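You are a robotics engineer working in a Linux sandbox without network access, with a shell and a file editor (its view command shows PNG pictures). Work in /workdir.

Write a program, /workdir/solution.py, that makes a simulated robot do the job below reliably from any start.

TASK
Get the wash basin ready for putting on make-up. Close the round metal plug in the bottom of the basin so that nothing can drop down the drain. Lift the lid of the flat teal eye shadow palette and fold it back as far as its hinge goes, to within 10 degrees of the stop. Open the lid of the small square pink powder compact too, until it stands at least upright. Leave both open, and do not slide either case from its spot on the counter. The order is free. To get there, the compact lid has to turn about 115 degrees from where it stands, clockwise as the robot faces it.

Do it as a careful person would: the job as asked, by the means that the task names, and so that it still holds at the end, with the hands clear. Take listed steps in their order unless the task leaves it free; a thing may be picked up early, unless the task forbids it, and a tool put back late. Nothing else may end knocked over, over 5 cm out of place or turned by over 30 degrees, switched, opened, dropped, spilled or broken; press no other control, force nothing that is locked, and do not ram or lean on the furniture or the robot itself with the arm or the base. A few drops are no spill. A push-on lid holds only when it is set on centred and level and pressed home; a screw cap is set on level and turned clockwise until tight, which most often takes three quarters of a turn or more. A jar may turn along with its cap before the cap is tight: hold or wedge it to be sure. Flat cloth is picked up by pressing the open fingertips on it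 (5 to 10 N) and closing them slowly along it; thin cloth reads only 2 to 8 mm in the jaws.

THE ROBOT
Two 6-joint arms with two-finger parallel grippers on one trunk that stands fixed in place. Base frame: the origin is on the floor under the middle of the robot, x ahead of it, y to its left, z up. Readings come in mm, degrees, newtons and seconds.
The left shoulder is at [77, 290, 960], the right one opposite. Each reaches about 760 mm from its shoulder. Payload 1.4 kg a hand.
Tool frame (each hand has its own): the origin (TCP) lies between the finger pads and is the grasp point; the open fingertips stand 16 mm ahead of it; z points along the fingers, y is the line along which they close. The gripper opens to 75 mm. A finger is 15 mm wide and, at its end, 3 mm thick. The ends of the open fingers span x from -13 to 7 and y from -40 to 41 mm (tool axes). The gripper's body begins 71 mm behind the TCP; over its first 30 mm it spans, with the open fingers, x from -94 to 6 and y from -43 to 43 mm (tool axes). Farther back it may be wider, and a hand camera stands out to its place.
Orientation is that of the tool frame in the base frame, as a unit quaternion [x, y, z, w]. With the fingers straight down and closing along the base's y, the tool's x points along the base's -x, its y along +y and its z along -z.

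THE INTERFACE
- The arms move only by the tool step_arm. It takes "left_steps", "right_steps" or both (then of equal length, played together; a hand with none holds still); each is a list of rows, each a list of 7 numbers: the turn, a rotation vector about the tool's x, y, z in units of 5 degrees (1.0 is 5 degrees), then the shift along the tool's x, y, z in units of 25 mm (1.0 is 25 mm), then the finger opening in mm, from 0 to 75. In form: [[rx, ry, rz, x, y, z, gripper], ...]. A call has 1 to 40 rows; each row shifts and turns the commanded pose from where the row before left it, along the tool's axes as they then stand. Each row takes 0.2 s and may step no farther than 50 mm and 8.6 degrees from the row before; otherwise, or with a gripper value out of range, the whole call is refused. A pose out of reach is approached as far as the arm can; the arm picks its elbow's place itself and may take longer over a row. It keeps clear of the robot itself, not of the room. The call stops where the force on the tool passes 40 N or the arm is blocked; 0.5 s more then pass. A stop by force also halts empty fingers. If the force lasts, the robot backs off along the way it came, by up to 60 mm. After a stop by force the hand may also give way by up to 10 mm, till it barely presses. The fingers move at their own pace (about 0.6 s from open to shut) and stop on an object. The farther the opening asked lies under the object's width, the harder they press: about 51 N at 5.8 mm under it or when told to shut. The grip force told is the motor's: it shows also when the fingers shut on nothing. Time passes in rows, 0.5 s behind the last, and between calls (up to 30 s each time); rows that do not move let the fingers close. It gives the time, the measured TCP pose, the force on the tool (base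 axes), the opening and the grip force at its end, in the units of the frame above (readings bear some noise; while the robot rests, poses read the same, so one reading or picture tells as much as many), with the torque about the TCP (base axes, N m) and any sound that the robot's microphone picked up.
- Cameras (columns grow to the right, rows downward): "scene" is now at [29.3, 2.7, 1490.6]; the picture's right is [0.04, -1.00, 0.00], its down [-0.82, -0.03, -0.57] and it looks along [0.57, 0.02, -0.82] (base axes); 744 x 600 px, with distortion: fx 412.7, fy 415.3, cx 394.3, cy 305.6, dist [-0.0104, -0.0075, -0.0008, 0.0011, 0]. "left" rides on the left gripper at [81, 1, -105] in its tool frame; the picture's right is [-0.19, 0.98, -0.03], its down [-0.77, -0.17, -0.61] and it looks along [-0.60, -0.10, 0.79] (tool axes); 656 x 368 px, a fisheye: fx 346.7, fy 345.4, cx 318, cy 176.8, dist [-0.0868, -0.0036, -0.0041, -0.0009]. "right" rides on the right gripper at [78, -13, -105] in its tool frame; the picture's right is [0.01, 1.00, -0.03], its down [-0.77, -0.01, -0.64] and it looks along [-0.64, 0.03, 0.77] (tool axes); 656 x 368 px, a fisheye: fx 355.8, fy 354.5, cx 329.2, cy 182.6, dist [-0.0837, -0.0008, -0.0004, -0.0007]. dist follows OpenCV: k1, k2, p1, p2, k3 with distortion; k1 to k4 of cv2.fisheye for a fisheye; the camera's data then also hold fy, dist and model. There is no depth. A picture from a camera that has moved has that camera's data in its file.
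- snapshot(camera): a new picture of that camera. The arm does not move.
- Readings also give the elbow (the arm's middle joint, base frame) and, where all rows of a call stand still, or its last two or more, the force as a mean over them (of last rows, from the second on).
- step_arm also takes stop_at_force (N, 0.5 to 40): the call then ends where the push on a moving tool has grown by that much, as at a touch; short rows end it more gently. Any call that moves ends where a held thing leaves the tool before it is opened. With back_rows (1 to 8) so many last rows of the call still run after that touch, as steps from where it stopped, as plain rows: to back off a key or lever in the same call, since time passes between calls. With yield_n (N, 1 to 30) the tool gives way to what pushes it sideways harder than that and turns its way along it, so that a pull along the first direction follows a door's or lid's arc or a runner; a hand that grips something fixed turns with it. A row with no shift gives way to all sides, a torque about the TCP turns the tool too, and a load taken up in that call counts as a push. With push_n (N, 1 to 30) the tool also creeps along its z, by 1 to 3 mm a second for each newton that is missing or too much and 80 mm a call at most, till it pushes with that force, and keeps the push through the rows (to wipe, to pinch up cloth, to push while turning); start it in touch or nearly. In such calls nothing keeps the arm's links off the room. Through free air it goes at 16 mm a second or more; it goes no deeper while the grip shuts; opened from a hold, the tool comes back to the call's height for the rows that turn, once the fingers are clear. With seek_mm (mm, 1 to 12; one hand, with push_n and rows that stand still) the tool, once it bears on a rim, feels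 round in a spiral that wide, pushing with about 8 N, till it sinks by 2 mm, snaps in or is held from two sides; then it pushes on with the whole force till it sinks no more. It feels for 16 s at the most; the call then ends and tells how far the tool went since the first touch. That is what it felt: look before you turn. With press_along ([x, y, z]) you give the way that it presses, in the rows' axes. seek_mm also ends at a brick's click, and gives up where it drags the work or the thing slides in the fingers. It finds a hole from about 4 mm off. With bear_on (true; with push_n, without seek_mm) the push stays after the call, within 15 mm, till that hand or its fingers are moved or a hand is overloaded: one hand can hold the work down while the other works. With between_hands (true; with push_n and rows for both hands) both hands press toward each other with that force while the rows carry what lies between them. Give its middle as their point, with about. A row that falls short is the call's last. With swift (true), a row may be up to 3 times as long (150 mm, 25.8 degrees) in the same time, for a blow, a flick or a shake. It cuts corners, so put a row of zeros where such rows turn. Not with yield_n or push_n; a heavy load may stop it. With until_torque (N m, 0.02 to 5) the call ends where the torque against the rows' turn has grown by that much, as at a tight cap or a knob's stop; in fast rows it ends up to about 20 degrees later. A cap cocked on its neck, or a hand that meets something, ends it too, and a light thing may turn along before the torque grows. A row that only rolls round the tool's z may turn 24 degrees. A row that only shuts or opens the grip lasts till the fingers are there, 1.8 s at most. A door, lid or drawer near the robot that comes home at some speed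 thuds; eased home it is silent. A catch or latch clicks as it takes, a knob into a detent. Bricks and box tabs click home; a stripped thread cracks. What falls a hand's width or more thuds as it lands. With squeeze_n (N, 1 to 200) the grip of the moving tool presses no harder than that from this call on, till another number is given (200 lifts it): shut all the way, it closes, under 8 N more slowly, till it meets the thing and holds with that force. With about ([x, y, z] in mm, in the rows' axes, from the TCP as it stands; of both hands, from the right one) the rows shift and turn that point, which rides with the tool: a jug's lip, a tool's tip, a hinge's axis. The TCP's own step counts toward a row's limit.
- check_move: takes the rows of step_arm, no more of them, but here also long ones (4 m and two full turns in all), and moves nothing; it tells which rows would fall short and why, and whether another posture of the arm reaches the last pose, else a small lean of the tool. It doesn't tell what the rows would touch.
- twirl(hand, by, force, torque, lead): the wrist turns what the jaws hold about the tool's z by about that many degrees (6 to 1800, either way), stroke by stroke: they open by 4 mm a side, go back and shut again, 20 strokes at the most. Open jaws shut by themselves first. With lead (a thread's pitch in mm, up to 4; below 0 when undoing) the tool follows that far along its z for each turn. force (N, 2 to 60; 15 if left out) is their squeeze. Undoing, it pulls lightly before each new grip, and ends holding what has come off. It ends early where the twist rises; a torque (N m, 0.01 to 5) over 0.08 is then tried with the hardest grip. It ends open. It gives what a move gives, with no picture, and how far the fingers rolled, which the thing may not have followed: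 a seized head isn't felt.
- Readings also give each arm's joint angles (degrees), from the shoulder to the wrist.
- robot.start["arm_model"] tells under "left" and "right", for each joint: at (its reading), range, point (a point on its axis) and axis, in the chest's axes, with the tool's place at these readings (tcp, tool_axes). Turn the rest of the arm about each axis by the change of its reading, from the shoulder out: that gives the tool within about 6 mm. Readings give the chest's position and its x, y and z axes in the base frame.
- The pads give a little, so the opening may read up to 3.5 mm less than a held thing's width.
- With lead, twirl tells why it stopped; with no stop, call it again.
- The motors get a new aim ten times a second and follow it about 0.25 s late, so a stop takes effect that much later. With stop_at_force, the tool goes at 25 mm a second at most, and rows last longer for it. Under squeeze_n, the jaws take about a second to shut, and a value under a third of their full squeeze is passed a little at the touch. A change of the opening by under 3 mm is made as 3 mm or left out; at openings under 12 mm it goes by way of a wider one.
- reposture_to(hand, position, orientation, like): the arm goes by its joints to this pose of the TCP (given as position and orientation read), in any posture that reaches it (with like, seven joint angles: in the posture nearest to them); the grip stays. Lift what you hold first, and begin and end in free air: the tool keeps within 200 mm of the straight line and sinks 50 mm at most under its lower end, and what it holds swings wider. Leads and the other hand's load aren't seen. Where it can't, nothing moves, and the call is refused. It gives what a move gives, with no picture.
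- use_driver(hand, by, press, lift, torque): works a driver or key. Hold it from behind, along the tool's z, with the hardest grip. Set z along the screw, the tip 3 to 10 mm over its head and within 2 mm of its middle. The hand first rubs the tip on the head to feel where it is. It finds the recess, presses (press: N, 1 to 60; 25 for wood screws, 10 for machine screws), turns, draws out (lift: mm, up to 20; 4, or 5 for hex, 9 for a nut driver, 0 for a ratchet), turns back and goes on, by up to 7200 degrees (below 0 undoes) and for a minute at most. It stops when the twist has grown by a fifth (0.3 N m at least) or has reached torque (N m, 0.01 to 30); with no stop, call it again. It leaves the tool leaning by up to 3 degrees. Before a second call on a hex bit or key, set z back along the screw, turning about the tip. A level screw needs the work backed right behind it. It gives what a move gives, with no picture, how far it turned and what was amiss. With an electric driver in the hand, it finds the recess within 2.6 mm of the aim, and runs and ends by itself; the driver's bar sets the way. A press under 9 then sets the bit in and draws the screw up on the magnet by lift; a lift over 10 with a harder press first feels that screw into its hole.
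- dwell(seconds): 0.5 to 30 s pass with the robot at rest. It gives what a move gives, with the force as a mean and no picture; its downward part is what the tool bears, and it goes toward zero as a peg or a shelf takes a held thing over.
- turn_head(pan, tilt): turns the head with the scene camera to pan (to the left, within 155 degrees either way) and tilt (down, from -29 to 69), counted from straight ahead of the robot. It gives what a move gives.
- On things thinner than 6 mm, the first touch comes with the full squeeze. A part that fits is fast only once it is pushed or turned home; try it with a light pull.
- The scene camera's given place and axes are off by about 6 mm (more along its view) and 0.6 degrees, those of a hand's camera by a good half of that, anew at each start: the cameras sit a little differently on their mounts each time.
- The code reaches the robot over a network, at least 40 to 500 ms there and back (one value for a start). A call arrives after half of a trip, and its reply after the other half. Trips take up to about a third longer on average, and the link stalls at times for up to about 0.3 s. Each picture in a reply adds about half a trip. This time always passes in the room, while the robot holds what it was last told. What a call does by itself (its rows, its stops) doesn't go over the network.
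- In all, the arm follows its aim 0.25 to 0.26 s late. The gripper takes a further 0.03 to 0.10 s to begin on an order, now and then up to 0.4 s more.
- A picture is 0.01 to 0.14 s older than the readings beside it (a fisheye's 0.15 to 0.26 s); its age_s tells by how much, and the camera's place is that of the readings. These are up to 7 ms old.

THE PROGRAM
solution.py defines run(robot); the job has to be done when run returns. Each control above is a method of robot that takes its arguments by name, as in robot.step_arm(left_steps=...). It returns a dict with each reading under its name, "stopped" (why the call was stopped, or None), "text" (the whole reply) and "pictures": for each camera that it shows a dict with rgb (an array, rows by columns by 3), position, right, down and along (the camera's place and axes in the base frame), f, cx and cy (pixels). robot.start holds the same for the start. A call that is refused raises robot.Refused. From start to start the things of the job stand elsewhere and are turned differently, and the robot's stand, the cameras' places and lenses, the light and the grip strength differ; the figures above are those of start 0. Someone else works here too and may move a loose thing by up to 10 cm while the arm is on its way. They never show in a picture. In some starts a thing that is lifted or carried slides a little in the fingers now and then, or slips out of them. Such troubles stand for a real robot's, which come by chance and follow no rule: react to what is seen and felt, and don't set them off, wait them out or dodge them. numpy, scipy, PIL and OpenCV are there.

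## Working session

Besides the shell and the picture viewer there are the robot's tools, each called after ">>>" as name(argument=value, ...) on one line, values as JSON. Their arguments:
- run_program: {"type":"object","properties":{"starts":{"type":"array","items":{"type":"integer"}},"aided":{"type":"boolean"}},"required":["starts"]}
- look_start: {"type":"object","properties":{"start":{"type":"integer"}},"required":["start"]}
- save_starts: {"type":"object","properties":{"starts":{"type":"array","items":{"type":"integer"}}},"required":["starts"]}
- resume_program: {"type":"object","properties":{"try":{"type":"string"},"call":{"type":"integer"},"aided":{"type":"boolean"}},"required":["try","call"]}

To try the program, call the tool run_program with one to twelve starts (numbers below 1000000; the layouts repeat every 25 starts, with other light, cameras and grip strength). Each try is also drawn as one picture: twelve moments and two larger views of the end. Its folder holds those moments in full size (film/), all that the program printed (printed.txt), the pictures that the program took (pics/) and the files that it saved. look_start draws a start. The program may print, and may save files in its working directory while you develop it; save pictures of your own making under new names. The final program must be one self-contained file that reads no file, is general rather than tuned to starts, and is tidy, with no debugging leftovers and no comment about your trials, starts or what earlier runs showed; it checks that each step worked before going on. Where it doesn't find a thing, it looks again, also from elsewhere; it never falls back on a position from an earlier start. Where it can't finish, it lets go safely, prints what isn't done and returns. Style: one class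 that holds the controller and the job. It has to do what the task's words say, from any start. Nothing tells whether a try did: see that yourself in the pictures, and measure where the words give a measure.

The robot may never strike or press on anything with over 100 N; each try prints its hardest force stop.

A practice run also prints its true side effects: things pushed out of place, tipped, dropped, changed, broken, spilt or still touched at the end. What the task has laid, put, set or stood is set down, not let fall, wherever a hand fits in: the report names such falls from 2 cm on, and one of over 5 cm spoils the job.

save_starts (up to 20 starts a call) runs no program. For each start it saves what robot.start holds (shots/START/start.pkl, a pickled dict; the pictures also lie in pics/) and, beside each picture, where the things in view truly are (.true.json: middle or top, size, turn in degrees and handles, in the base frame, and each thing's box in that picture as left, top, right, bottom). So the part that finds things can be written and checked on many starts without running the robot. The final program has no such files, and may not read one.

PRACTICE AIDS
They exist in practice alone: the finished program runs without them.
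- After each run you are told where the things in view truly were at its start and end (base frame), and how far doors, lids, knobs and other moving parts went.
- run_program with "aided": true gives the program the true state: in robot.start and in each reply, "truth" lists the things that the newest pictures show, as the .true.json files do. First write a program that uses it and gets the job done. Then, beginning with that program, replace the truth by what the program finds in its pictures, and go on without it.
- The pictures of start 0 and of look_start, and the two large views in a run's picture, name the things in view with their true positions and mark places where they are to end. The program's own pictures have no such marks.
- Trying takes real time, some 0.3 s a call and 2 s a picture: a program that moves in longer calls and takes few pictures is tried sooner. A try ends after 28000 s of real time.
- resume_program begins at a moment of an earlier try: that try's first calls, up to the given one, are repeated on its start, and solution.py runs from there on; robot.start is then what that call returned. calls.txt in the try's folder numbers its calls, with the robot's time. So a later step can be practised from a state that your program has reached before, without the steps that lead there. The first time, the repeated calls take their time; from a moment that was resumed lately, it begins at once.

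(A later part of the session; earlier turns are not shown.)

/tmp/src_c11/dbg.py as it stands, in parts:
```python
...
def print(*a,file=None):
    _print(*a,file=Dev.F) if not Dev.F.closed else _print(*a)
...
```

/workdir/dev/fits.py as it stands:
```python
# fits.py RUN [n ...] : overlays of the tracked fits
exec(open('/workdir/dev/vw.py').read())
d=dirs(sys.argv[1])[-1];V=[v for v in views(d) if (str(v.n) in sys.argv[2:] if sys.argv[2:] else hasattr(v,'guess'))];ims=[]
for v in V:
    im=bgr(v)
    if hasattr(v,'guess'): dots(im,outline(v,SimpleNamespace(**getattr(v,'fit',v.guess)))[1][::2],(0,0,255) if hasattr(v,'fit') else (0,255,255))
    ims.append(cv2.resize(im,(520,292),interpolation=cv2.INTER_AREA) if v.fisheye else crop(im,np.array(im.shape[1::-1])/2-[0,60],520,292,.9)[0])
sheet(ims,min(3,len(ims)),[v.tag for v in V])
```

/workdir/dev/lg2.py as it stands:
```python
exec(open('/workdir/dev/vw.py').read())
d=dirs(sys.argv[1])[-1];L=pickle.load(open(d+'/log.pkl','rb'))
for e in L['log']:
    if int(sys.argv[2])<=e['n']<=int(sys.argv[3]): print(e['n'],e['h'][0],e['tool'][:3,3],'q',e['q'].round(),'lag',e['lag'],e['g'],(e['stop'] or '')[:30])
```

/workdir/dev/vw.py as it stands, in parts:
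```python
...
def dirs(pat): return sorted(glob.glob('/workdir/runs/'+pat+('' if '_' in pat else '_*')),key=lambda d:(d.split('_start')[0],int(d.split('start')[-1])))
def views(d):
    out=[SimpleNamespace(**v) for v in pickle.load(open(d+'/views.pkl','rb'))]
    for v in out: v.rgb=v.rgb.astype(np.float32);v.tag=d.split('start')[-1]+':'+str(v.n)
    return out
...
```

>>> run_program(starts=[28,30,37,41,42,44,46,47,73], aided=true)

```text
start 28: the program ran to its end; ended at 929 s after 561 calls; force stops 0; side effects: none; picture: runs/083_start28/film.png
truly, at the start (base frame, mm): basin stopper middle [691.0, -33.0, 695.0], slid to 14.0 (shut 0.0, open 14.0); compact lid middle [635.0, 243.0, 810.0], turned to -0.0 degrees (shut 0.0, open 115.0); compact lid middle [493.0, -217.0, 809.0], turned to -0.0 degrees (shut 0.0, open 115.0); powder compact middle [494.0, -217.0, 799.0], turned -104.0 degrees; bathroom light switch middle [436.0, 309.0, 1198.0], turned to 50.0 degrees (shut 0.0, open 50.0); fan switch middle [488.0, 307.0, 1188.0], turned to -0.0 degrees (shut 0.0, open 50.0); eye shadow palette middle [636.0, 243.0, 800.0], turned -82.0 degrees; tip-out tray middle [491.0, 15.0, 660.0], turned to -0.0 degrees (shut 0.0, open 40.0)
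truly, at the end (base frame, mm): basin stopper middle [691.0, -33.0, 681.0], slid to 0.0 (shut 0.0, open 14.0); compact lid middle [685.0, 244.0, 837.0], turned to 115.0 degrees (shut 0.0, open 115.0); compact lid middle [537.0, -218.0, 834.0], turned to 101.2 degrees (shut 0.0, open 115.0); bathroom light switch middle [436.0, 309.0, 1198.0], turned to 50.0 degrees (shut 0.0, open 50.0); fan switch middle [488.0, 307.0, 1188.0], turned to -0.0 degrees (shut 0.0, open 50.0)
truly, parts that move: basin stopper slides from 0 (shut) to 14 (open) mm: 14 at the start, -0 to 14 on the way, 0 at the end; compact lid turns from 0 (shut) to 115 (open) degrees: -0 at the start, -0 to -0 on the way, -0 at the end; compact lid turns from 0 (shut) to 115 (open) degrees: -0 at the start, -0 to -0 on the way, -0 at the end; bathroom light switch turns from 0 (shut) to 50 (open) degrees: 50 at the start, 50 to 50 on the way, 50 at the end; fan switch turns from 0 (shut) to 50 (open) degrees: -0 at the start, -0 to -0 on the way, -0 at the end; tip-out tray turns from 0 (shut) to 40 (open) degrees: -0 at the start, -0 to -0 on the way, -0 at the end; compact lid turns from 0 (shut) to 115 (open) degrees: -0 at the start, -0 to -0 on the way, -0 at the end; hot basin tap turns from 0 (shut) to 120 (open) degrees: 0 at the start, 0 to 0 on the way, 0 at the end

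start 30: the program ran to its end; ended at 1778 s after 961 calls; force stops 0; side effects: compact tipped; compact was pushed out of place; palette was pushed out of place; picture: runs/083_start30/film.png
truly, at the start (base frame, mm): basin stopper middle [613.0, -42.0, 701.0], slid to 14.0 (shut 0.0, open 14.0); compact lid middle [751.0, 192.0, 816.0], turned to -0.0 degrees (shut 0.0, open 115.0); compact lid middle [317.0, -75.0, 814.0], turned to -0.0 degrees (shut 0.0, open 115.0); powder compact middle [318.0, -75.0, 805.0], turned -54.0 degrees; soap pump middle [585.0, -295.0, 973.0], slid to -0.0 (shut 0.0, open 12.0); soap bottle middle [580.0, -300.0, 876.0], turned -169.0 degrees; bath soap box middle [588.0, -319.0, 1056.0], turned -133.0 degrees; small rubber duck middle [626.0, -263.0, 1059.0], turned -163.0 degrees; tip-out tray middle [492.0, 125.0, 666.0], turned to -0.0 degrees (shut 0.0, open 40.0); toothbrush middle [673.0, -258.0, 1131.0], turned -43.0 degrees
truly, at the end (base frame, mm): compact lid middle [615.0, -14.0, 705.0], turned to -0.0 degrees (shut 0.0, open 115.0); compact lid middle [326.0, -69.0, 828.0], turned to 0.0 degrees (shut 0.0, open 115.0); bathroom light switch middle [640.0, 385.0, 1204.0], turned to 50.0 degrees (shut 0.0, open 50.0); toothbrush middle [673.0, -258.0, 1131.0], turned -43.0 degrees; fan switch middle [678.0, 349.0, 1194.0], turned to -0.0 degrees (shut 0.0, open 50.0); bath soap box middle [588.0, -319.0, 1056.0], turned -133.0 degrees; small rubber duck middle [626.0, -263.0, 1059.0], turned -163.0 degrees; right mirror door middle [549.0, -297.0, 1729.0], slid to 0.0 (shut 0.0, open 225.0)
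truly, parts that move: basin stopper slides from 0 (shut) to 14 (open) mm: 14 at the start, -0 to 14 on the way, -0 at the end; compact lid turns from 0 (shut) to 115 (open) degrees: -0 at the start, -0 to -0 on the way, -0 at the end; compact lid turns from 0 (shut) to 115 (open) degrees: -0 at the start, -0 to -0 on the way, -0 at the end; soap pump slides from 0 (shut) to 12 (open) mm: -0 at the start, -0 to -0 on the way, -0 at the end; tip-out tray turns from 0 (shut) to 40 (open) degrees: -0 at the start, -0 to -0 on the way, -0 at the end; bathroom light switch turns from 0 (shut) to 50 (open) degrees: 50 at the start, 50 to 50 on the way, 50 at the end; fan switch turns from 0 (shut) to 50 (open) degrees: -0 at the start, -0 to -0 on the way, -0 at the end; right mirror door slides from 0 (shut) to 225 (open) mm: 0 at the start, 0 to 0 on the way, 0 at the end

start 37: the program ran to its end; ended at 549 s after 319 calls; force stops 0; side effects: none; picture: runs/083_start37/film.png
truly, at the start (base frame, mm): basin stopper middle [627.0, -5.0, 702.0], slid to 14.0 (shut 0.0, open 14.0); compact lid middle [675.0, 276.0, 815.0], turned to -0.0 degrees (shut 0.0, open 115.0); compact lid middle [433.0, -132.0, 814.0], turned to -0.0 degrees (shut 0.0, open 115.0); powder compact middle [434.0, -132.0, 805.0], turned -71.0 degrees; tip-out tray middle [494.0, 152.0, 666.0], turned to -0.0 degrees (shut 0.0, open 40.0); soap pump middle [600.0, -232.0, 974.0], slid to -0.0 (shut 0.0, open 12.0); eye shadow palette middle [675.0, 276.0, 805.0], turned 27.0 degrees; soap bottle middle [593.0, -236.0, 877.0], turned 174.0 degrees; bath soap box middle [623.0, -284.0, 1057.0], turned -129.0 degrees; bathroom light switch middle [623.0, 422.0,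 1204.0], turned to 50.0 degrees (shut 0.0, open 50.0); small rubber duck middle [656.0, -225.0, 1060.0], turned -159.0 degrees; fan switch middle [664.0, 389.0, 1195.0], turned to -0.0 degrees (shut 0.0, open 50.0)
truly, at the end (base frame, mm): basin stopper middle [627.0, -5.0, 688.0], slid to 0.0 (shut 0.0, open 14.0); compact lid middle [652.0, 329.0, 843.0], turned to 114.9 degrees (shut 0.0, open 115.0); compact lid middle [468.0, -123.0, 834.0], turned to 115.0 degrees (shut 0.0, open 115.0); bathroom light switch middle [623.0, 422.0, 1204.0], turned to 50.0 degrees (shut 0.0, open 50.0); bath soap box middle [623.0, -284.0, 1057.0], turned -129.0 degrees; toothbrush middle [703.0, -216.0, 1132.0], turned -39.0 degrees; small rubber duck middle [656.0, -225.0, 1060.0], turned -159.0 degrees; fan switch middle [664.0, 389.0, 1195.0], turned to -0.0 degrees (shut 0.0, open 50.0)
truly, parts that move: basin stopper slides from 0 (shut) to 14 (open) mm: 14 at the start, -0 to 14 on the way, 0 at the end; compact lid turns from 0 (shut) to 115 (open) degrees: -0 at the start, -0 to -0 on the way, -0 at the end; compact lid turns from 0 (shut) to 115 (open) degrees: -0 at the start, -0 to -0 on the way, -0 at the end; tip-out tray turns from 0 (shut) to 40 (open) degrees: -0 at the start, -0 to -0 on the way, -0 at the end; soap pump slides from 0 (shut) to 12 (open) mm: -0 at the start, -0 to -0 on the way, -0 at the end; bathroom light switch turns from 0 (shut) to 50 (open) degrees: 50 at the start, 50 to 50 on the way, 50 at the end; fan switch turns from 0 (shut) to 50 (open) degrees: -0 at the start, -0 to -0 on the way, -0 at the end; compact lid turns from 0 (shut) to 115 (open) degrees: -0 at the start, -0 to -0 on the way, -0 at the end

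start 41: the program ran to its end; ended at 1339 s after 831 calls; force stops 0; side effects: palette was pushed out of place; palette is still touched; palette/lid is still touched; picture: runs/083_start41/film.png
truly, at the start (base frame, mm): basin stopper middle [576.0, -60.0, 710.0], slid to 14.0 (shut 0.0, open 14.0); compact lid middle [758.0, 151.0, 823.0], turned to -0.0 degrees (shut 0.0, open 115.0); compact lid middle [348.0, -150.0, 822.0], turned to -0.0 degrees (shut 0.0, open 115.0); powder compact middle [348.0, -149.0, 813.0], turned -12.0 degrees; soap pump middle [550.0, -286.0, 981.0], slid to -0.0 (shut 0.0, open 12.0); soap bottle middle [543.0, -287.0, 884.0], turned 152.0 degrees; bath soap box middle [540.0, -336.0, 1064.0], turned -135.0 degrees; small rubber duck middle [580.0, -281.0, 1067.0], turned -165.0 degrees; tip-out tray middle [461.0, 111.0, 674.0], turned to -0.0 degrees (shut 0.0, open 40.0); cold basin tap middle [625.0, -227.0, 856.0], turned to 0.0 degrees (shut 0.0, open 120.0); toothbrush middle [628.0, -278.0, 1139.0], turned -45.0 degrees; sprayer trigger middle [271.0, -473.0, 694.0], turned to -0.0 degrees (shut 0.0, open 9.0); hot basin tap middle [703.0, -149.0, 856.0], turned to 0.0 degrees (shut 0.0, open 120.0); bathroom light switch middle [619.0, 365.0, 1212.0], turned to 50.0 degrees (shut 0.0, open 50.0); fan switch middle [656.0, 328.0, 1202.0], turned to -0.0 degrees (shut 0.0, open 50.0)
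truly, at the end (base frame, mm): basin stopper middle [576.0, -60.0, 696.0], slid to 0.0 (shut 0.0, open 14.0); compact lid middle [236.0, -191.0, 1534.0], turned to 3.1 degrees (shut 0.0, open 115.0); compact lid middle [352.0, -111.0, 842.0], turned to 115.0 degrees (shut 0.0, open 115.0); eye shadow palette middle [232.0, -196.0, 1525.0], turned -163.0 degrees; right mirror door middle [502.0, -313.0, 1737.0], slid to 0.0 (shut 0.0, open 225.0)
truly, parts that move: basin stopper slides from 0 (shut) to 14 (open) mm: 14 at the start, -0 to 14 on the way, 0 at the end; compact lid turns from 0 (shut) to 115 (open) degrees: -0 at the start, -0 to -0 on the way, -0 at the end; compact lid turns from 0 (shut) to 115 (open) degrees: -0 at the start, -0 to -0 on the way, 0 at the end; soap pump slides from 0 (shut) to 12 (open) mm: -0 at the start, -0 to -0 on the way, -0 at the end; tip-out tray turns from 0 (shut) to 40 (open) degrees: -0 at the start, -0 to -0 on the way, -0 at the end; cold basin tap turns from 0 (shut) to 120 (open) degrees: 0 at the start, 0 to 0 on the way, 0 at the end; sprayer trigger turns from 0 (shut) to 9 (open) degrees: -0 at the start, -0 to -0 on the way, -0 at the end; hot basin tap turns from 0 (shut) to 120 (open) degrees: 0 at the start, 0 to 0 on the way, 0 at the end

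start 42: the program ran to its end; ended at 1045 s after 648 calls; force stops 0; side effects: compact tipped; compact on the floor; compact was pushed out of place; compact was dropped, not set down; picture: runs/083_start42/film.png
truly, at the start (base frame, mm): basin stopper middle [489.0, 391.0, 705.0], slid to 14.0 (shut 0.0, open 14.0); compact lid middle [364.0, 652.0, 817.0], turned to -0.0 degrees (shut 0.0, open 115.0); compact lid middle [334.0, 196.0, 818.0], turned to -0.0 degrees (shut 0.0, open 115.0); powder compact middle [335.0, 196.0, 808.0], turned -96.0 degrees; tip-out tray middle [285.0, 423.0, 669.0], turned to -0.0 degrees (shut 0.0, open 40.0); eye shadow palette middle [364.0, 652.0, 808.0], turned -118.0 degrees; fan switch middle [258.0, 714.0, 1198.0], turned to -0.0 degrees (shut 0.0, open 50.0); bathroom light switch middle [207.0, 712.0, 1207.0], turned to 50.0 degrees (shut 0.0, open 50.0); soap pump middle [639.0, 196.0, 977.0], slid to -0.0 (shut 0.0, open 12.0); soap bottle middle [637.0, 188.0, 879.0], turned -131.0 degrees; hot basin tap middle [641.0, 424.0, 851.0], turned to 0.0 degrees (shut 0.0, open 120.0); cold basin tap middle [644.0, 314.0, 851.0], turned to 0.0 degrees (shut 0.0, open 120.0); drain lift rod middle [660.0, 369.0, 874.0], slid to -0.0 (shut 0.0, open 20.0); bath soap box middle [667.0, 177.0, 1059.0], turned -88.0 degrees; small rubber duck middle [654.0, 244.0, 1063.0], turned -118.0 degrees; flush lever middle [505.0, -209.0, 689.0], turned to -0.0 degrees (shut 0.0, open 32.0)
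truly, at the end (base frame, mm): basin stopper middle [489.0, 391.0, 691.0], slid to 0.0 (shut 0.0, open 14.0); compact lid middle [416.0, 633.0, 845.0], turned to 114.9 degrees (shut 0.0, open 115.0); toothbrush middle [684.0, 281.0, 1134.0], turned 2.0 degrees; small rubber duck middle [654.0, 244.0, 1063.0], turned -118.0 degrees; bath soap box middle [667.0, 177.0, 1059.0], turned -88.0 degrees
truly, parts that move: basin stopper slides from 0 (shut) to 14 (open) mm: 14 at the start, -0 to 14 on the way, 0 at the end; compact lid turns from 0 (shut) to 115 (open) degrees: -0 at the start, -0 to -0 on the way, -0 at the end; compact lid turns from 0 (shut) to 115 (open) degrees: -0 at the start, -0 to -0 on the way, -0 at the end; tip-out tray turns from 0 (shut) to 40 (open) degrees: -0 at the start, -0 to -0 on the way, -0 at the end; fan switch turns from 0 (shut) to 50 (open) degrees: -0 at the start, -0 to -0 on the way, -0 at the end; bathroom light switch turns from 0 (shut) to 50 (open) degrees: 50 at the start, 50 to 50 on the way, 50 at the end; soap pump slides from 0 (shut) to 12 (open) mm: -0 at the start, -0 to -0 on the way, -0 at the end; hot basin tap turns from 0 (shut) to 120 (open) degrees: 0 at the start, 0 to 0 on the way, 0 at the end

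start 44: the program ran to its end; ended at 453 s after 284 calls; force stops 0; side effects: none; picture: runs/083_start44/film.png
truly, at the start (base frame, mm): basin stopper middle [610.0, -15.0, 696.0], slid to 14.0 (shut 0.0, open 14.0); compact lid middle [673.0, 304.0, 809.0], turned to -0.0 degrees (shut 0.0, open 115.0); compact lid middle [383.0, -98.0, 808.0], turned to -0.0 degrees (shut 0.0, open 115.0); powder compact middle [383.0, -97.0, 799.0], turned 43.0 degrees; soap pump middle [528.0, -220.0, 968.0], slid to -0.0 (shut 0.0, open 12.0); soap bottle middle [525.0, -227.0, 870.0], turned -141.0 degrees; tip-out tray middle [497.0, 157.0, 660.0], turned to -0.0 degrees (shut 0.0, open 40.0); bath soap box middle [571.0, -291.0, 1050.0], turned -136.0 degrees; small rubber duck middle [612.0, -237.0, 1054.0], turned -166.0 degrees; cold basin tap middle [657.0, -183.0, 842.0], turned to 0.0 degrees (shut 0.0, open 120.0); eye shadow palette middle [673.0, 304.0, 799.0], turned 144.0 degrees
truly, at the end (base frame, mm): basin stopper middle [610.0, -15.0, 682.0], slid to 0.0 (shut 0.0, open 14.0); compact lid middle [637.0, 260.0, 837.0], turned to 115.0 degrees (shut 0.0, open 115.0); compact lid middle [356.0, -75.0, 827.0], turned to 115.0 degrees (shut 0.0, open 115.0); toothbrush middle [659.0, -234.0, 1125.0], turned -46.0 degrees; bath soap box middle [571.0, -291.0, 1050.0], turned -136.0 degrees; small rubber duck middle [612.0, -237.0, 1054.0], turned -166.0 degrees; bathroom light switch middle [658.0, 409.0, 1198.0], turned to 50.0 degrees (shut 0.0, open 50.0); fan switch middle [694.0, 372.0, 1189.0], turned to -0.0 degrees (shut 0.0, open 50.0); soap pump middle [528.0, -220.0, 968.0], slid to -0.0 (shut 0.0, open 12.0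); right mirror door middle [533.0, -268.0, 1723.0], slid to 0.0 (shut 0.0, open 225.0)
truly, parts that move: basin stopper slides from 0 (shut) to 14 (open) mm: 14 at the start, -0 to 14 on the way, 0 at the end; compact lid turns from 0 (shut) to 115 (open) degrees: -0 at the start, -0 to -0 on the way, -0 at the end; compact lid turns from 0 (shut) to 115 (open) degrees: -0 at the start, -0 to -0 on the way, 0 at the end; soap pump slides from 0 (shut) to 12 (open) mm: -0 at the start, -0 to -0 on the way, -0 at the end; tip-out tray turns from 0 (shut) to 40 (open) degrees: -0 at the start, -0 to -0 on the way, -0 at the end; cold basin tap turns from 0 (shut) to 120 (open) degrees: 0 at the start, 0 to 0 on the way, 0 at the end; body lotion pump slides from 0 (shut) to 12 (open) mm: -0 at the start, -0 to -0 on the way, -0 at the end; bathroom light switch turns from 0 (shut) to 50 (open) degrees: 50 at the start, 50 to 50 on the way, 50 at the end

start 46: the program ran to its end; ended at 831 s after 507 calls; force stops 0; side effects: none; picture: runs/083_start46/film.png
truly, at the start (base frame, mm): basin stopper middle [555.0, 357.0, 699.0], slid to 14.0 (shut 0.0, open 14.0); compact lid middle [491.0, 619.0, 813.0], turned to -0.0 degrees (shut 0.0, open 115.0); compact lid middle [351.0, 160.0, 811.0], turned to -0.0 degrees (shut 0.0, open 115.0); powder compact middle [350.0, 160.0, 802.0], turned 10.0 degrees; tip-out tray middle [358.0, 416.0, 663.0], turned to -0.0 degrees (shut 0.0, open 40.0); eye shadow palette middle [491.0, 618.0, 804.0], turned 122.0 degrees; soap pump middle [660.0, 174.0, 971.0], slid to -0.0 (shut 0.0, open 12.0); fan switch middle [370.0, 707.0, 1192.0], turned to -0.0 degrees (shut 0.0, open 50.0); soap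 bottle middle [659.0, 166.0, 874.0], turned -125.0 degrees; bathroom light switch middle [318.0, 712.0, 1201.0], turned to 50.0 degrees (shut 0.0, open 50.0); hot basin tap middle [710.0, 369.0, 845.0], turned to 0.0 degrees (shut 0.0, open 120.0); cold basin tap middle [700.0, 260.0, 845.0], turned to 0.0 degrees (shut 0.0, open 120.0); drain lift rod middle [722.0, 313.0, 868.0], slid to -0.0 (shut 0.0, open 20.0); small rubber duck middle [700.0, 189.0, 1057.0], turned -126.0 degrees
truly, at the end (base frame, mm): basin stopper middle [555.0, 357.0, 685.0], slid to 0.0 (shut 0.0, open 14.0); compact lid middle [436.0, 597.0, 840.0], turned to 115.0 degrees (shut 0.0, open 115.0); compact lid middle [343.0, 212.0, 832.0], turned to 115.0 degrees (shut 0.0, open 115.0)
truly, parts that move: basin stopper slides from 0 (shut) to 14 (open) mm: 14 at the start, 0 to 14 on the way, 0 at the end; compact lid turns from 0 (shut) to 115 (open) degrees: -0 at the start, -0 to -0 on the way, -0 at the end; compact lid turns from 0 (shut) to 115 (open) degrees: -0 at the start, -0 to -0 on the way, -0 at the end; tip-out tray turns from 0 (shut) to 40 (open) degrees: -0 at the start, -0 to -0 on the way, -0 at the end; soap pump slides from 0 (shut) to 12 (open) mm: -0 at the start, -0 to -0 on the way, -0 at the end; fan switch turns from 0 (shut) to 50 (open) degrees: -0 at the start, -0 to -0 on the way, -0 at the end; bathroom light switch turns from 0 (shut) to 50 (open) degrees: 50 at the start, 50 to 50 on the way, 50 at the end; hot basin tap turns from 0 (shut) to 120 (open) degrees: 0 at the start, 0 to 0 on the way, 0 at the end

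start 47: the program ran to its end; ended at 512 s after 316 calls; force stops 0; side effects: none; picture: runs/083_start47/film.png
truly, at the start (base frame, mm): basin stopper middle [503.0, 380.0, 700.0], slid to 14.0 (shut 0.0, open 14.0); compact lid middle [483.0, 661.0, 813.0], turned to -0.0 degrees (shut 0.0, open 115.0); compact lid middle [385.0, 144.0, 813.0], turned to -0.0 degrees (shut 0.0, open 115.0); body lotion pump middle [582.0, -389.0, 943.0], slid to -0.0 (shut 0.0, open 12.0); body lotion bottle middle [587.0, -384.0, 838.0], turned -104.0 degrees; flush lever middle [476.0, -220.0, 684.0], turned to -0.0 degrees (shut 0.0, open 32.0); tank lid middle [584.0, -401.0, 737.0], turned 178.0 degrees; framed picture middle [662.0, -396.0, 919.0], turned -92.0 degrees; powder compact middle [386.0, 143.0, 803.0], turned -124.0 degrees; sprayer trigger middle [562.0, -131.0, 684.0], turned to -0.0 degrees (shut 0.0, open 9.0); tip-out tray middle [303.0, 427.0, 664.0], turned to -0.0 degrees (shut 0.0, open 40.0); bidet sprayer middle [597.0, -122.0, 664.0], turned 178.0 degrees; soap pump middle [628.0, 188.0, 971.0], slid to -0.0 (shut 0.0, open 12.0); hot basin tap middle [657.0, 401.0, 846.0], turned to 0.0 degrees (shut 0.0, open 120.0); cold basin tap middle [653.0, 291.0, 846.0], turned to 0.0 degrees (shut 0.0, open 120.0); small rubber duck middle [657.0, 221.0, 1057.0], turned -122.0 degrees
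truly, at the end (base frame, mm): basin stopper middle [503.0, 380.0, 686.0], slid to 0.0 (shut 0.0, open 14.0); compact lid middle [495.0, 608.0, 841.0], turned to 114.7 degrees (shut 0.0, open 115.0); compact lid middle [421.0, 113.0, 834.0], turned to 115.0 degrees (shut 0.0, open 115.0); toothbrush middle [690.0, 256.0, 1129.0], turned -2.0 degrees; small rubber duck middle [657.0, 221.0, 1057.0], turned -122.0 degrees; bath soap box middle [666.0, 154.0, 1054.0], turned -92.0 degrees
truly, parts that move: basin stopper slides from 0 (shut) to 14 (open) mm: 14 at the start, -0 to 14 on the way, 0 at the end; compact lid turns from 0 (shut) to 115 (open) degrees: -0 at the start, -0 to -0 on the way, -0 at the end; compact lid turns from 0 (shut) to 115 (open) degrees: -0 at the start, -0 to -0 on the way, -0 at the end; body lotion pump slides from 0 (shut) to 12 (open) mm: -0 at the start, -0 to -0 on the way, -0 at the end; flush lever turns from 0 (shut) to 32 (open) degrees: -0 at the start, -0 to -0 on the way, -0 at the end; sprayer trigger turns from 0 (shut) to 9 (open) degrees: -0 at the start, -0 to -0 on the way, -0 at the end; tip-out tray turns from 0 (shut) to 40 (open) degrees: -0 at the start, -0 to -0 on the way, -0 at the end; soap pump slides from 0 (shut) to 12 (open) mm: -0 at the start, -0 to -0 on the way, -0 at the end

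start 73: the program ran to its end; ended at 3553 s after 2576 calls; force stops 0; side effects: palette tipped; palette was pushed out of place; palette is still touched; palette/lid is still touched; picture: runs/083_start73/film.png
truly, at the start (base frame, mm): basin stopper middle [700.0, 42.0, 709.0], slid to 14.0 (shut 0.0, open 14.0); compact lid middle [638.0, 289.0, 824.0], turned to -0.0 degrees (shut 0.0, open 115.0); compact lid middle [705.0, -204.0, 821.0], turned to -0.0 degrees (shut 0.0, open 115.0); bathroom light switch middle [456.0, 392.0, 1211.0], turned to 50.0 degrees (shut 0.0, open 50.0); tip-out tray middle [501.0, 97.0, 673.0], turned to -0.0 degrees (shut 0.0, open 40.0); fan switch middle [508.0, 388.0, 1201.0], turned to -0.0 degrees (shut 0.0, open 50.0); eye shadow palette middle [639.0, 289.0, 814.0], turned -72.0 degrees
truly, at the end (base frame, mm): basin stopper middle [700.0, 42.0, 695.0], slid to 0.0 (shut 0.0, open 14.0); compact lid middle [385.0, 149.0, 1407.0], turned to 0.0 degrees (shut 0.0, open 115.0); compact lid middle [718.0, -163.0, 843.0], turned to 115.0 degrees (shut 0.0, open 115.0); eye shadow palette middle [392.0, 145.0, 1401.0], turned 143.0 degrees; bathroom light switch middle [456.0, 392.0, 1211.0], turned to 50.0 degrees (shut 0.0, open 50.0); fan switch middle [508.0, 388.0, 1201.0], turned to -0.0 degrees (shut 0.0, open 50.0)
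truly, parts that move: basin stopper slides from 0 (shut) to 14 (open) mm: 14 at the start, -0 to 14 on the way, 0 at the end; compact lid turns from 0 (shut) to 115 (open) degrees: -0 at the start, -0 to -0 on the way, -0 at the end; compact lid turns from 0 (shut) to 115 (open) degrees: -0 at the start, -0 to -0 on the way, -0 at the end; bathroom light switch turns from 0 (shut) to 50 (open) degrees: 50 at the start, 50 to 50 on the way, 50 at the end; tip-out tray turns from 0 (shut) to 40 (open) degrees: -0 at the start, -0 to -0 on the way, -0 at the end; fan switch turns from 0 (shut) to 50 (open) degrees: -0 at the start, -0 to -0 on the way, -0 at the end; compact lid turns from 0 (shut) to 115 (open) degrees: -0 at the start, -0 to -0 on the way, -0 at the end; hot basin tap turns from 0 (shut) to 120 (open) degrees: 0 at the start, 0 to 0 on the way, 0 at the end
```

```bash
cd /workdir; dev/tr 083 | grep -v "^PRESS\|^DROP\|^ROOM" | cut -c1-150 | uniq -c | cut -c6- | awk '/start73/{f=1} {if(!f||n++<40)print}'
```

```text
 1 == runs/083_start28 561 929.0 s step_arm
 1 SETTING (0, 60, -1) 103 13
 1 DOWN compact 103
 1 SEEN compact lid 101 [8. 7.] 1.0 true 101 off [7. 7. 0.] yaw 1
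 2 AT [0. 0.] 0.0 true -0 off [0. 0. 0.] yaw 0
 1   PLAN -44 cost 33 [-36. -35.] to [-17.  -5.] -22.0
 1 AT [-28.  -2.] -18.0 true -0 off [-29.  -2.   1.] yaw -17
 1   PLAN -29.0 cost 50 [20. 35.] to [ 3. -4.] -42.0
 1 AT [-28.  -2.] -18.0 true -0 off [-29.  -2.   1.] yaw -17
 1   PLAN -29.0 cost 50 [20. 35.] to [ 2. -4.] -42.0
 1 SETTING (0, 25, 1) 45 -22
 1 DOWN palette 45
 1 SEEN palette lid 41 [-7. -6.] 0.0 true 44 off [-8. -7.  1.] yaw -1
 1 SPREAD
 1   WAY [ 0.  -2.7 16.7] [ 34.2 -60.4 -72. ] [  0.  -56.7  47.6] score 12
 1 SEEN palette lid 42 [-3. -6.] 1.0 true 113 off [-3. -7.  1.] yaw 0
 1 SPREAD
 1   WAY [-26.9  -2.7  16. ] [ 17.4 -63.3 -75.4] [  0.  -56.7  47.6] score 8
 1 SEEN palette lid 39 [-4. -4.] -2.0 true 115 off [-5. -5.  1.] yaw -3
 1 SPREAD
 1   WAY [ 0.  -2.7 16.7] [ 34.2 -60.4 -72. ] [  0.  -56.7  47.6] score 12
 1 SEEN palette lid 38 [-4. -0.] -5.0 true 115 off [-4. -2.  0.] yaw -6
 1 SPREAD
 1   WAY [-26.9   5.6  16.2] [ 25.9 -54.  -80.1] [  0.  -61.3  41.4] score 7
 1 Trying again: opening the palette, as the left camera has lost the palette.
 1 SEEN palette lid 35 [-4. -0.] -5.0 true 115 off [-4. -2.  0.] yaw -6
 1 SPREAD
 1   WAY [-26.9   5.6  16.2] [ 25.9 -54.  -80.1] [  0.  -61.3  41.4] score 7
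 1 SEEN palette lid 113 [-3. -1.] -6.0 true 115 off [-4. -2.  0.] yaw -6
 1 == runs/083_start30 961 1778.3 s step_arm
 1 Trying again: opening the compact, as the left fingers don't get round the compact.
 1 Trying again: opening the compact, as the left camera has lost the compact.
 1 Not done: opening the compact, as the compact is nowhere to be seen.
 1 AT [0. 0.] 0.0 true -0 off [0. 0. 0.] yaw 0
 1   PLAN 64 cost 49 [66. 20.] to [-11. -17.] 32.0
 1 AT [0. 0.] 0.0 true -0 off [0. 0. 0.] yaw 0
 1   PLAN -59 cost 43 [-66.  20.] to [-5. 12.] -20.0
 1 AT [0. 4.] -2.0 true -0 off [0. 3. 0.] yaw -2
 1   PLAN -54.0 cost 49 [-66.  20.] to [-2.  9.] -11.0
 1 AT [0. 4.] -2.0 true -0 off [0. 3. 0.] yaw -2
 1   PLAN -54.0 cost 49 [-66.  19.] to [-2.  9.] -11.0
 1 AT [0. 4.] -2.0 true -0 off [0. 3. 0.] yaw -2
 1   PLAN -54.0 cost 49 [-66.  20.] to [-2.  9.] -11.0
 1 AT [0. 4.] -2.0 true -0 off [0. 4. 0.] yaw -2
 1   PLAN -54.0 cost 49 [-66.  20.] to [-2.  9.] -11.0
 1 AT [-0.  4.] -1.0 true -0 off [0. 4. 0.] yaw -2
 1   PLAN -54.0 cost 48 [-66.  20.] to [-4. 14.] -19.0
 1 AT [-0.  5.] -2.0 true -0 off [-1.  4.  0.] yaw -2
 1   PLAN -54.0 cost 51 [-66.  20.] to [-3. 10.] -11.0
 1 AT [-1.  5.] -1.0 true -0 off [-1.  5.  0.] yaw -1
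 1   PLAN -54.0 cost 53 [-66.  20.] to [-3. 10.] -10.0
 1 AT [-1.  5.] -1.0 true -0 off [-1.  5.  0.] yaw -1
 1   PLAN -54.0 cost 54 [-66.  20.] to [-4. 10.] -10.0
 1 AT [-1.  5.] -0.0 true -0 off [-1.  4.  0.] yaw -1
 1   PLAN -54.0 cost 54 [-66.  20.] to [-5. 16.] -18.0
 1 AT [-1.  6.] -1.0 true -0 off [-1.  6.  0.] yaw -1
 1   PLAN -54.0 cost 55 [-53. -35.] to [-13.  10.] -19.0
 1 Trying again: opening the palette, as the palette is out of the fingers' reach.
 1 AT [-2.  7.] -6.0 true -0 off [-2.  6.  0.] yaw -7
 1   PLAN 74 cost 50 [-66. -19.] to [ 4. 12.] 6.0
 1 AT [-2.  7.] -6.0 true -0 off [-2.  6.  0.] yaw -7
 1   PLAN -49 cost 47 [-66.  19.] to [-4. 11.] -14.0
 1 AT [-2.  7.] -6.0 true -0 off [-2.  6.  0.] yaw -7
 1   PLAN -49.0 cost 47 [-65.  19.] to [-4. 12.] -14.0
 1 AT [-2.  7.] -6.0 true -0 off [-2.  6.  0.] yaw -7
 1   PLAN -49.0 cost 47 [-66.  19.] to [-4. 12.] -14.0
 1 AT [-2.  7.] -5.0 true -0 off [-2.  6.  0.] yaw -5
 1   PLAN -54.0 cost 52 [52. 35.] to [10.  2.] -23.0
 1 AT [-9.  5.] 1.0 true -0 off [-9.  5.  0.] yaw 0
 1   PLAN -59.0 cost 46 [53. 36.] to [4. 2.] -18.0
 1 AT [-26.   7.] 10.0 true -0 off [-25.   6.   0.] yaw 10
 1   PLAN -69.0 cost 38 [53. 36.] to [ 3. -4.] -36.0
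 1 AT [-39.   2.] 7.0 true -0 off [-39.   2.   0.] yaw 7
 1   PLAN -64.0 cost 26 [53. 36.] to [-18.  -4.] -25.0
 1 AT [-36. -12.] -0.0 true -0 off [-37. -13.   0.] yaw -1
 1   PLAN -59.0 cost 21 [36. 35.] to [ -5. -18.] -39.0
 1 AT [-12. -11.] -8.0 true -0 off [-13. -11.   0.] yaw -8
 1   PLAN -49.0 cost 21 [52. 35.] to [ -6. -13.] -16.0
 1 AT [-12. -13.] -6.0 true -0 off [-13. -14.   0.] yaw -7
 1   PLAN -49.0 cost 18 [52. 35.] to [ -2. -18.] -23.0
 1 AT [-24. -12.] 5.0 true -0 off [-24. -13.   0.] yaw 3
 1   PLAN -64.0 cost 20 [53. 36.] to [ -3. -20.] -27.0
 1 Trying again: opening the palette, as the palette is out of the fingers' reach.
 1 AT [-14. -11.] -0.0 true -0 off [-14. -12.   0.] yaw -1
 1   PLAN 69 cost 41 [-66. -20.] to [-9. -6.] 11.0
 1 AT [-14. -11.] -0.0 true -0 off [-14. -12.   0.] yaw -1
 1   PLAN -54 cost 20 [53. 36.] to [ -2. -15.] -18.0
 1 AT [-19.  -6.] 9.0 true -0 off [-18.  -6.   0.] yaw 9
 1   PLAN -64.0 cost 28 [54. 36.] to [  2. -11.] -23.0
 1 AT [-14. -19.] 1.0 true -0 off [-15. -20.   0.] yaw 0
 1   PLAN -59.0 cost 21 [36. 36.] to [ -6. -19.] -9.0
 1 Not done: opening the palette, as the palette is out of the fingers' reach.
 1 AT [-214. -204.] -18.0 true -0 off [-136. -207. -111.] yaw -20
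 1 Trying again: putting the shut palette straight, as the fingers don't get it round.
 1 AT [-214. -205.] -18.0 true -0 off [-136. -207. -111.] yaw -20
 1 Trying again: putting the shut palette straight, as the fingers don't get it round.
 1 AT [-214. -204.] -18.0 true -0 off [-136. -207. -111.] yaw -20
 1 Not done: putting the shut palette straight, as the fingers don't get it round.
 1 == runs/083_start37 319 548.7 s step_arm
 1 SETTING (0, -50, 1) 119 20
 1 108 TEXT stopped in row 17 (left hand): the held thing left the tool; the commanded pose is now the measured one
 1 Trying again, as the compact has slipped from a hand.
 1 Trying again, as the lid doesn't stand as expected.
 1 DOWN compact 119
 1 SEEN compact lid 115 [-4. -2.] -3.0 true 115 off [-5. -3.  0.] yaw -3
 1 SETTING (0, -55, 1) 119 19
 1 DOWN palette 119
 1 SEEN palette lid 113 [3. 6.] 2.0 true 115 off [3. 6. 0.] yaw 3
 1 == runs/083_start41 831 1339.2 s step_arm
 1 SETTING (0, 0, 1) 119 25
 1 105 TEXT stopped in row 9 (left hand): the held thing left the tool; the commanded pose is now the measured one
 1 Trying again, as the compact has slipped from a hand.
 1 Trying again, as the lid doesn't stand as expected.
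 1 136 TEXT stopped in row 8 (left hand): the held thing left the tool; the commanded pose is now the measured one
 1 Trying again, as the compact has slipped from a hand.
 1 Trying again, as the lid doesn't stand as expected.
 1 DOWN compact 119
 1 SEEN compact lid 115 [-5. -3.] 1.0 true 115 off [-5. -3.  0.] yaw -1
 1 AT [0. 0.] 0.0 true -0 off [0. 0. 0.] yaw 0
 1   PLAN 14 cost 14 [-65. -19.] to [ 3. -9.] 14.0
 1 AT [16. -6.] 4.0 true -0 off [16. -7. -1.] yaw 4
 1   PLAN 14.0 cost 44 [-65. -19.] to [ 20. -15.] 18.0
 1 AT [ 29. -12.] 7.0 true -0 off [ 28. -14.  -1.] yaw 7
 1   PLAN 14.0 cost 97 [-52.  35.] to [ 25. -21.] 21.0
 1 AT [ 29. -18.] 18.0 true -0 off [ 28. -20.   1.] yaw 19
 1 SETTING (0, 55, -1) 119 20
 1 Trying again, as the left camera has lost the palette.
 1 Trying again, as the lid doesn't stand as expected.
11 Trying again, as the left hand has missed the palette.
 2 Trying again: opening the palette, as there is no place to lay the palette down.
 1 Not done: opening the palette, as there is no place to lay the palette down.
 2 Trying again: putting the shut palette straight, as there is no place to lay the palette down.
 1 Not done: putting the shut palette straight, as there is no place to lay the palette down.
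 1 == runs/083_start42 648 1045.3 s step_arm
 1 SETTING (0, 65, -1) 119 18
 1 113 TEXT stopped in row 4 (left hand): the held thing left the tool; the commanded pose is now the measured one
 1 Trying again, as the compact has slipped from a hand.
 1 154 TEXT left hand out of reach, approached as far as the arm can: row 6 (row 6: the arm would meet the other arm; short by 3.0 mm and 1.0 degrees)
 1 Trying again, as the left arm is in something's way.
 1 223 TEXT left hand out of reach, approached as far as the arm can: row 8 (row 8: the arm would meet the other arm; short by 8.0 mm and 1.0 degrees)
 1 Trying again, as the left arm is in something's way.
 1 260 TEXT left hand out of reach, approached as far as the arm can: row 8 (row 8: the arm would meet the other arm; short by 4.0 mm and 1.0 degrees)
 1 Trying again, as the left arm is in something's way.
 1 330 TEXT left hand out of reach, approached as far as the arm can: row 9 (row 9: the arm would meet the other arm; short by 4.0 mm and 1.0 degrees)
 1 Trying again, as the left arm is in something's way.
 1 334 TEXT heard: thud, thud
 1 334 TEXT stopped in row 11 (right hand): the held thing left the tool; the commanded pose is now the measured one
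 1 Trying again, as the compact has slipped from a hand.
 1 Trying again: opening the compact, as the case has slipped from the fingers.
 1 Trying again: opening the compact, as the compact is nowhere to be seen.
 1 Not done: opening the compact, as the compact is nowhere to be seen.
 1 SETTING (0, 30, -1) 119 22
 1 Trying again, as the left hand has missed the palette.
 1 551 TEXT stopped in row 20 (left hand): the held thing left the tool; the commanded pose is now the measured one
 1 Trying again, as the palette has slipped from a hand.
 1 Trying again, as the lid doesn't stand as expected.
 1 DOWN palette 119
 1 SEEN palette lid 114 [7. 9.] -1.0 true 115 off [5. 6. 0.] yaw -0
 1 == runs/083_start44 284 453.1 s step_arm
 1 SETTING (0, 10, 1) 119 24
 1 DOWN compact 119
 1 SEEN compact lid 112 [-0. -7.] -1.0 true 115 off [ 1. -7.  0.] yaw -1
 1 SETTING (0, 15, -1) 119 24
 1 DOWN palette 119
 1 SEEN palette lid 117 [-1.  2.] 1.0 true 115 off [-3.  0.  0.] yaw -2
 1 == runs/083_start46 507 831.1 s step_arm
 1 SETTING (0, 0, 1) 119 25
 1 DOWN compact 119
 1 SEEN compact lid 114 [-1. 10.] 1.0 true 115 off [-1. 10.  0.] yaw -1
 1 SETTING (0, 0, 1) 119 25
 3 Trying again, as the lid doesn't stand as expected.
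 1 Trying again, as the left hand has missed the palette.
 2 Trying again, as the lid doesn't stand as expected.
 1 467 TEXT left hand out of reach, approached as far as the arm can: row 13 (row 13: the arm can't take that pose from this posture; short by 37.0 mm an
 1 DOWN palette 119
 1 SEEN palette lid 117 [-8.  5.] -1.0 true 115 off [-10.   5.   0.] yaw -0
 1 == runs/083_start47 316 512.4 s step_arm
 1 SETTING (0, 35, -1) 119 22
 1 DOWN compact 119
 1 SEEN compact lid 115 [ 0. -5.] -1.0 true 115 off [ 0. -5.  0.] yaw -1
 1 SETTING (0, 10, -1) 119 24
 1 DOWN palette 119
 1 SEEN palette lid 117 [5. 3.] 1.0 true 115 off [6. 1. 0.] yaw -2
 1 == runs/083_start73 2576 3552.8 s step_arm
 1 SETTING (0, -60, 1) 88 -11
 1 DOWN compact 88
 1 SEEN compact lid 88 [-1. -1.] -0.0 true 88 off [-2.  0.  0.] yaw -1
 1 SPREAD
 1   WAY [ 0.  16.3 18.6] [-64.3 -42.8 -63.5] [  0.  -61.3  41.4] score 21
 1 SEEN compact lid 114 [-1.  0.] -1.0 true 115 off [-2.  0.  0.] yaw -2
 1 AT [0. 0.] 0.0 true -0 off [0. 0. 0.] yaw 0
 1   PLAN 54 cost 26 [-70. -21.] to [ 3. 16.] 27.0
 1 AT [0. 0.] 0.0 true -0 off [0. 0. 0.] yaw 0
 1   PLAN -59 cost 23 [-56. -38.] to [-19.  -1.] -30.0
 1 AT [-25.   6.] -32.0 true -0 off [-24.   5.   0.] yaw -33
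 1   PLAN -29.0 cost 14 [39. 38.] to [-4.  1.] -61.0
 1 Trying again: opening the palette, as a pose is out of reach.
 1 AT [38. -4.] -24.0 true -0 off [37. -4.  0.] yaw -25
 1   PLAN 74 cost 36 [ 21. -38.] to [-5.  0.] 13.0
 1 AT [38. -4.] -24.0 true -0 off [37. -4.  0.] yaw -25
 1   PLAN -39 cost 19 [-21. -38.] to [-7.  4.] -63.0
 1 SETTING (0, 10, 1) 45 -21
14 Trying again, as the right fingers don't get round the palette.
 1 DOWN palette 0
 1 Trying again: opening the palette, as the hands don't get the lid open.
 1 Not done: opening the palette, as the palette is nowhere to be seen.
 2 Trying again: putting the shut palette straight, as the palette is nowhere to be seen.
 1 Not done: putting the shut palette straight, as the palette is nowhere to be seen.
```

```bash
cd /workdir && head -60 runs/083_start30/track.txt | cut -c1-110
```

```text
ROOM [ 12.4 -15.    2. ] -0.5
MARK plug 17 8.3
PRESS right 7 aim [612.4 -37.9 693.5] level 696
DROP 15.5
MARK compact 38 50.1
41 r sup 0.92 k1.056 L0 [16.9 55.2 92.7] y [ 45 -35   6] 75.0 -0.0
TAKE compact left [0.  2.1 8.4] [-13.9   0.  -99. ] score 23.0
45 l sup 1.00 k1.056 L0 [31.4  0.9 98.8] y [-5 57  3] 75.0 -0.0
47 l sup 1.00 k1.056 L0 [11.5  0.  75.7] y [-1 57  0] 75.0 -0.0
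49 l sup 1.00 k1.056 L0 [ 7.4 -0.4 52.4] y [ 0 57  0] 75.0 -0.0
51 l sup 1.00 k1.056 L0 [ 0.9  0.2 34.5] y [-1 57  0] 75.0 -0.0
55 l sup 0.90 k1.056 L0 [ 0.  -0.6 16.7] y [-1 57  0] 74.9 -0.0
59 l sup 0.90 k1.056 L0 [ 1.1 -1.1 16.2] y [ 0 57  0] 75.0 -0.0
63 l sup 1.00 k1.056 L0 [-1.9  1.2 35.3] y [-5 57  1] 75.0 -0.0
67 l sup 0.90 k1.056 L0 [-0.2 -1.3 16.3] y [ 0 57 -1] 75.0 -0.0
71 l sup 0.90 k1.056 L0 [ 0.1 -1.3 16.1] y [ 0 57 -1] 75.0 -0.0
75 l sup 0.99 k1.056 L0 [-2.8  0.6 35.4] y [-4 57  1] 75.0 -0.0
79 l sup 0.91 k1.056 L0 [-0.6 -1.8 16.5] y [-1 57 -1] 74.9 -0.0
83 l sup 0.91 k1.056 L0 [-0.1 -1.8 16. ] y [ 0 57 -1] 75.0 -0.0
87 l sup 0.93 k1.056 L0 [-1.4  0.9 28.5] y [-5 57  2] 75.0 -0.0
91 l sup 0.98 k1.056 L0 [-0.2 -0.  33.2] y [-1 57  0] 75.0 -0.0
95 l sup 0.90 k1.056 L0 [-1.6 -0.7 16.3] y [-1 57  0] 74.9 -0.0
99 l sup 0.90 k1.056 L0 [-1.3 -0.8 15.7] y [-1 57  0] 75.0 -0.0
103 l sup 0.98 k1.056 L0 [-7.7 -1.  37.8] y [-4 57  1] 75.0 -0.0
107 l sup 0.98 k1.056 L0 [-2.  -1.1 33.9] y [ 0 57  0] 75.0 -0.0
Trying again: opening the compact, as the left fingers don't get round the compact.
MARK compact 111 164.4
114 r sup 0.93 k1.060 L0 [-19.1  61.1  90.1] y [57  3  3] 75.0 -0.0
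TAKE compact left [0.  2.1 8.3] [ -7.    0.  -99.8] score 23.0
118 l sup 1.00 k1.060 L0 [ 21.5  -2.7 102.5] y [-6 57  1] 75.0 -0.0
120 l sup 0.99 k1.060 L0 [10.8 -1.1 73.8] y [ 0 57  0] 75.0 -0.0
122 l sup 0.98 k1.060 L0 [ 8.7  0.4 47.8] y [ 0 57  2] 75.0 -0.0
126 l sup 0.97 k1.060 L0 [ 0.   2.8 36.8] y [ 0 57  0] 75.0 -0.0
130 l sup 0.21 k1.060 L0 [30.9 27.2 23.2] y [-4 57 -2] 75.0 -0.0
Trying again: opening the compact, as the left camera has lost the compact.
MARK compact 138 219.2
Not done: opening the compact, as the compact is nowhere to be seen.
MARK palette 151 234.0
154 l sup 0.93 k1.014 L0 [-131.    66.7  138.9] y [-14  45 -33] 75.0 -0.0
AT [0. 0.] 0.0 true -0 off [0. 0. 0.] yaw 0
  PLAN 64 cost 49 [66. 20.] to [-11. -17.] 32.0
AT [0. 0.] 0.0 true -0 off [0. 0. 0.] yaw 0
  PLAN -59 cost 43 [-66.  20.] to [-5. 12.] -20.0
158 l sup 0.99 k1.014 L0 [ 28.7 103.6  72.5] y [ 11 -28  49] 75.0 -0.0
161 l sup 0.79 k1.014 L0 [10.1 64.3 56. ] y [  6 -26  51] 0.0 -0.0
163 l sup 0.88 k1.014 L0 [-36.6  41.7  43.2] y [  6 -29  49] 0.0 -0.0
166 l sup 0.85 k1.014 L0 [-72.9  17.3  30.8] y [  6 -29  49] 0.0 -0.0
169 l sup 0.85 k1.014 L0 [-73.9  17.2  36.4] y [  7 -30  48] 0.0 -0.0
173 l sup 0.83 k1.014 L0 [-71.8  16.3  16.3] y [  6 -29  49] 0.0 -0.0
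177 l sup 0.80 k1.014 L0 [-73.   20.4  14. ] y [  6 -29  49] 0.0 -0.0
AT [0. 4.] -2.0 true -0 off [0. 3. 0.] yaw -2
  PLAN -54.0 cost 49 [-66.  20.] to [-2.  9.] -11.0
191 l sup 0.99 k1.014 L0 [ 23.9 109.7  71.7] y [ 13 -27  49] 75.0 -0.0
194 l sup 0.83 k1.014 L0 [ 5.9 72.  56.2] y [  7 -27  50] 0.0 -0.0
196 l sup 0.93 k1.014 L0 [-40.4  47.3  43. ] y [  7 -28  49] 0.0 -0.0
198 l sup 0.82 k1.014 L0 [-75.5  20.9  33.3] y [  7 -29  49] 0.0 -0.0
200 l sup 0.78 k1.014 L0 [-73.9  22.   10.6] y [  8 -28  49] 0.0 -0.0
204 l sup 0.73 k1.014 L0 [-77.1  24.   12.6] y [  8 -26  50] 0.0 -0.0
AT [0. 4.] -2.0 true -0 off [0. 3. 0.] yaw -2
  PLAN -54.0 cost 49 [-66.  19.] to [-2.  9.] -11.0
```

```bash
cd /workdir && python - <<'P'
exec(open('/workdir/dev/vw.py').read())
V=views(dirs('083_start30')[0])
for v in V:
    if v.n in (41,45): print(v.truth.get('powder compact'),v.truth.get('eye shadow palette'),v.truth['clid'],v.truth['plid'],sep='\n');break
P
python dev/lg2.py 083_start30 50 59; python dev/fits.py 083_start30 45 51 55 126 130 166 173 177 200
```

```text
{'name': 'powder compact', 'centre': [318.0, -75.0, 805.0], 'size': [62.0, 57.0, 11.0], 'yaw': -54.0, 'tilt': 0, 'foot_top_z': [799.0, 810.0], 'n': 41}
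{'name': 'eye shadow palette', 'centre': [751.0, 192.0, 806.0], 'size': [133.0, 72.0, 11.0], 'yaw': -98.0, 'tilt': 2, 'foot_top_z': [799.0, 814.0], 'n': 34}
{'name': 'compact lid', 'centre': [317.0, -75.0, 814.0], 'handles': [[293.0, -93.0, 814.0]], 'moves': 'turns', 'axis': [-0.59, 0.81, 0.0], 'pivot': [341.0, -58.0, 811.0], 'now': -0.0, 'shut_open': [0.0, 115.0], 'n': 41}
{'name': 'compact lid', 'centre': [751.0, 192.0, 816.0], 'handles': [[714.0, 197.0, 816.0]], 'moves': 'turns', 'axis': [0.14, 0.99, -0.03], 'pivot': [787.0, 187.0, 813.0], 'now': -0.0, 'shut_open': [0.0, 115.0], 'n': 41}
50 l [319.9 -99.4 836.8] q [58. 57. 51. 65. 92. -2.] lag [ 0.1  0.1  0.3 -0.4 -0.3 -0.1] 75.0 
52 l [ 319.  -100.8  819.4] q [58. 57. 56. 60. 92. -2.] lag [-0.1  0.8  0.9 -1.2 -0.8 -0.6] 75.0 
53 l [ 319.  -100.7  819.1] q [58. 57. 56. 59. 92. -2.] lag [-0.1  1.   1.9 -2.2 -0.8 -0.6] 75.0 
54 l [ 319.6 -100.2  818.8] q [58. 56. 57. 58. 92. -2.] lag [-0.   1.6  2.  -2.4 -0.8 -0.6] 74.9 
56 l [318.9 -99.7 818.2] q [58. 56. 59. 57. 92. -3.] lag [-0.2  2.2  2.  -2.9 -1.7 -0.7] 74.9 
57 l [318.6 -99.6 818. ] q [58. 55. 60. 57. 92. -3.] lag [-0.2  2.7  2.2 -3.4 -2.1 -0.6] 74.9 
58 l [318.1 -99.8 817.7] q [58. 55. 61. 56. 92. -3.] lag [-0.3  3.3  2.1 -3.1 -2.4 -0.5] 75.0 
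```

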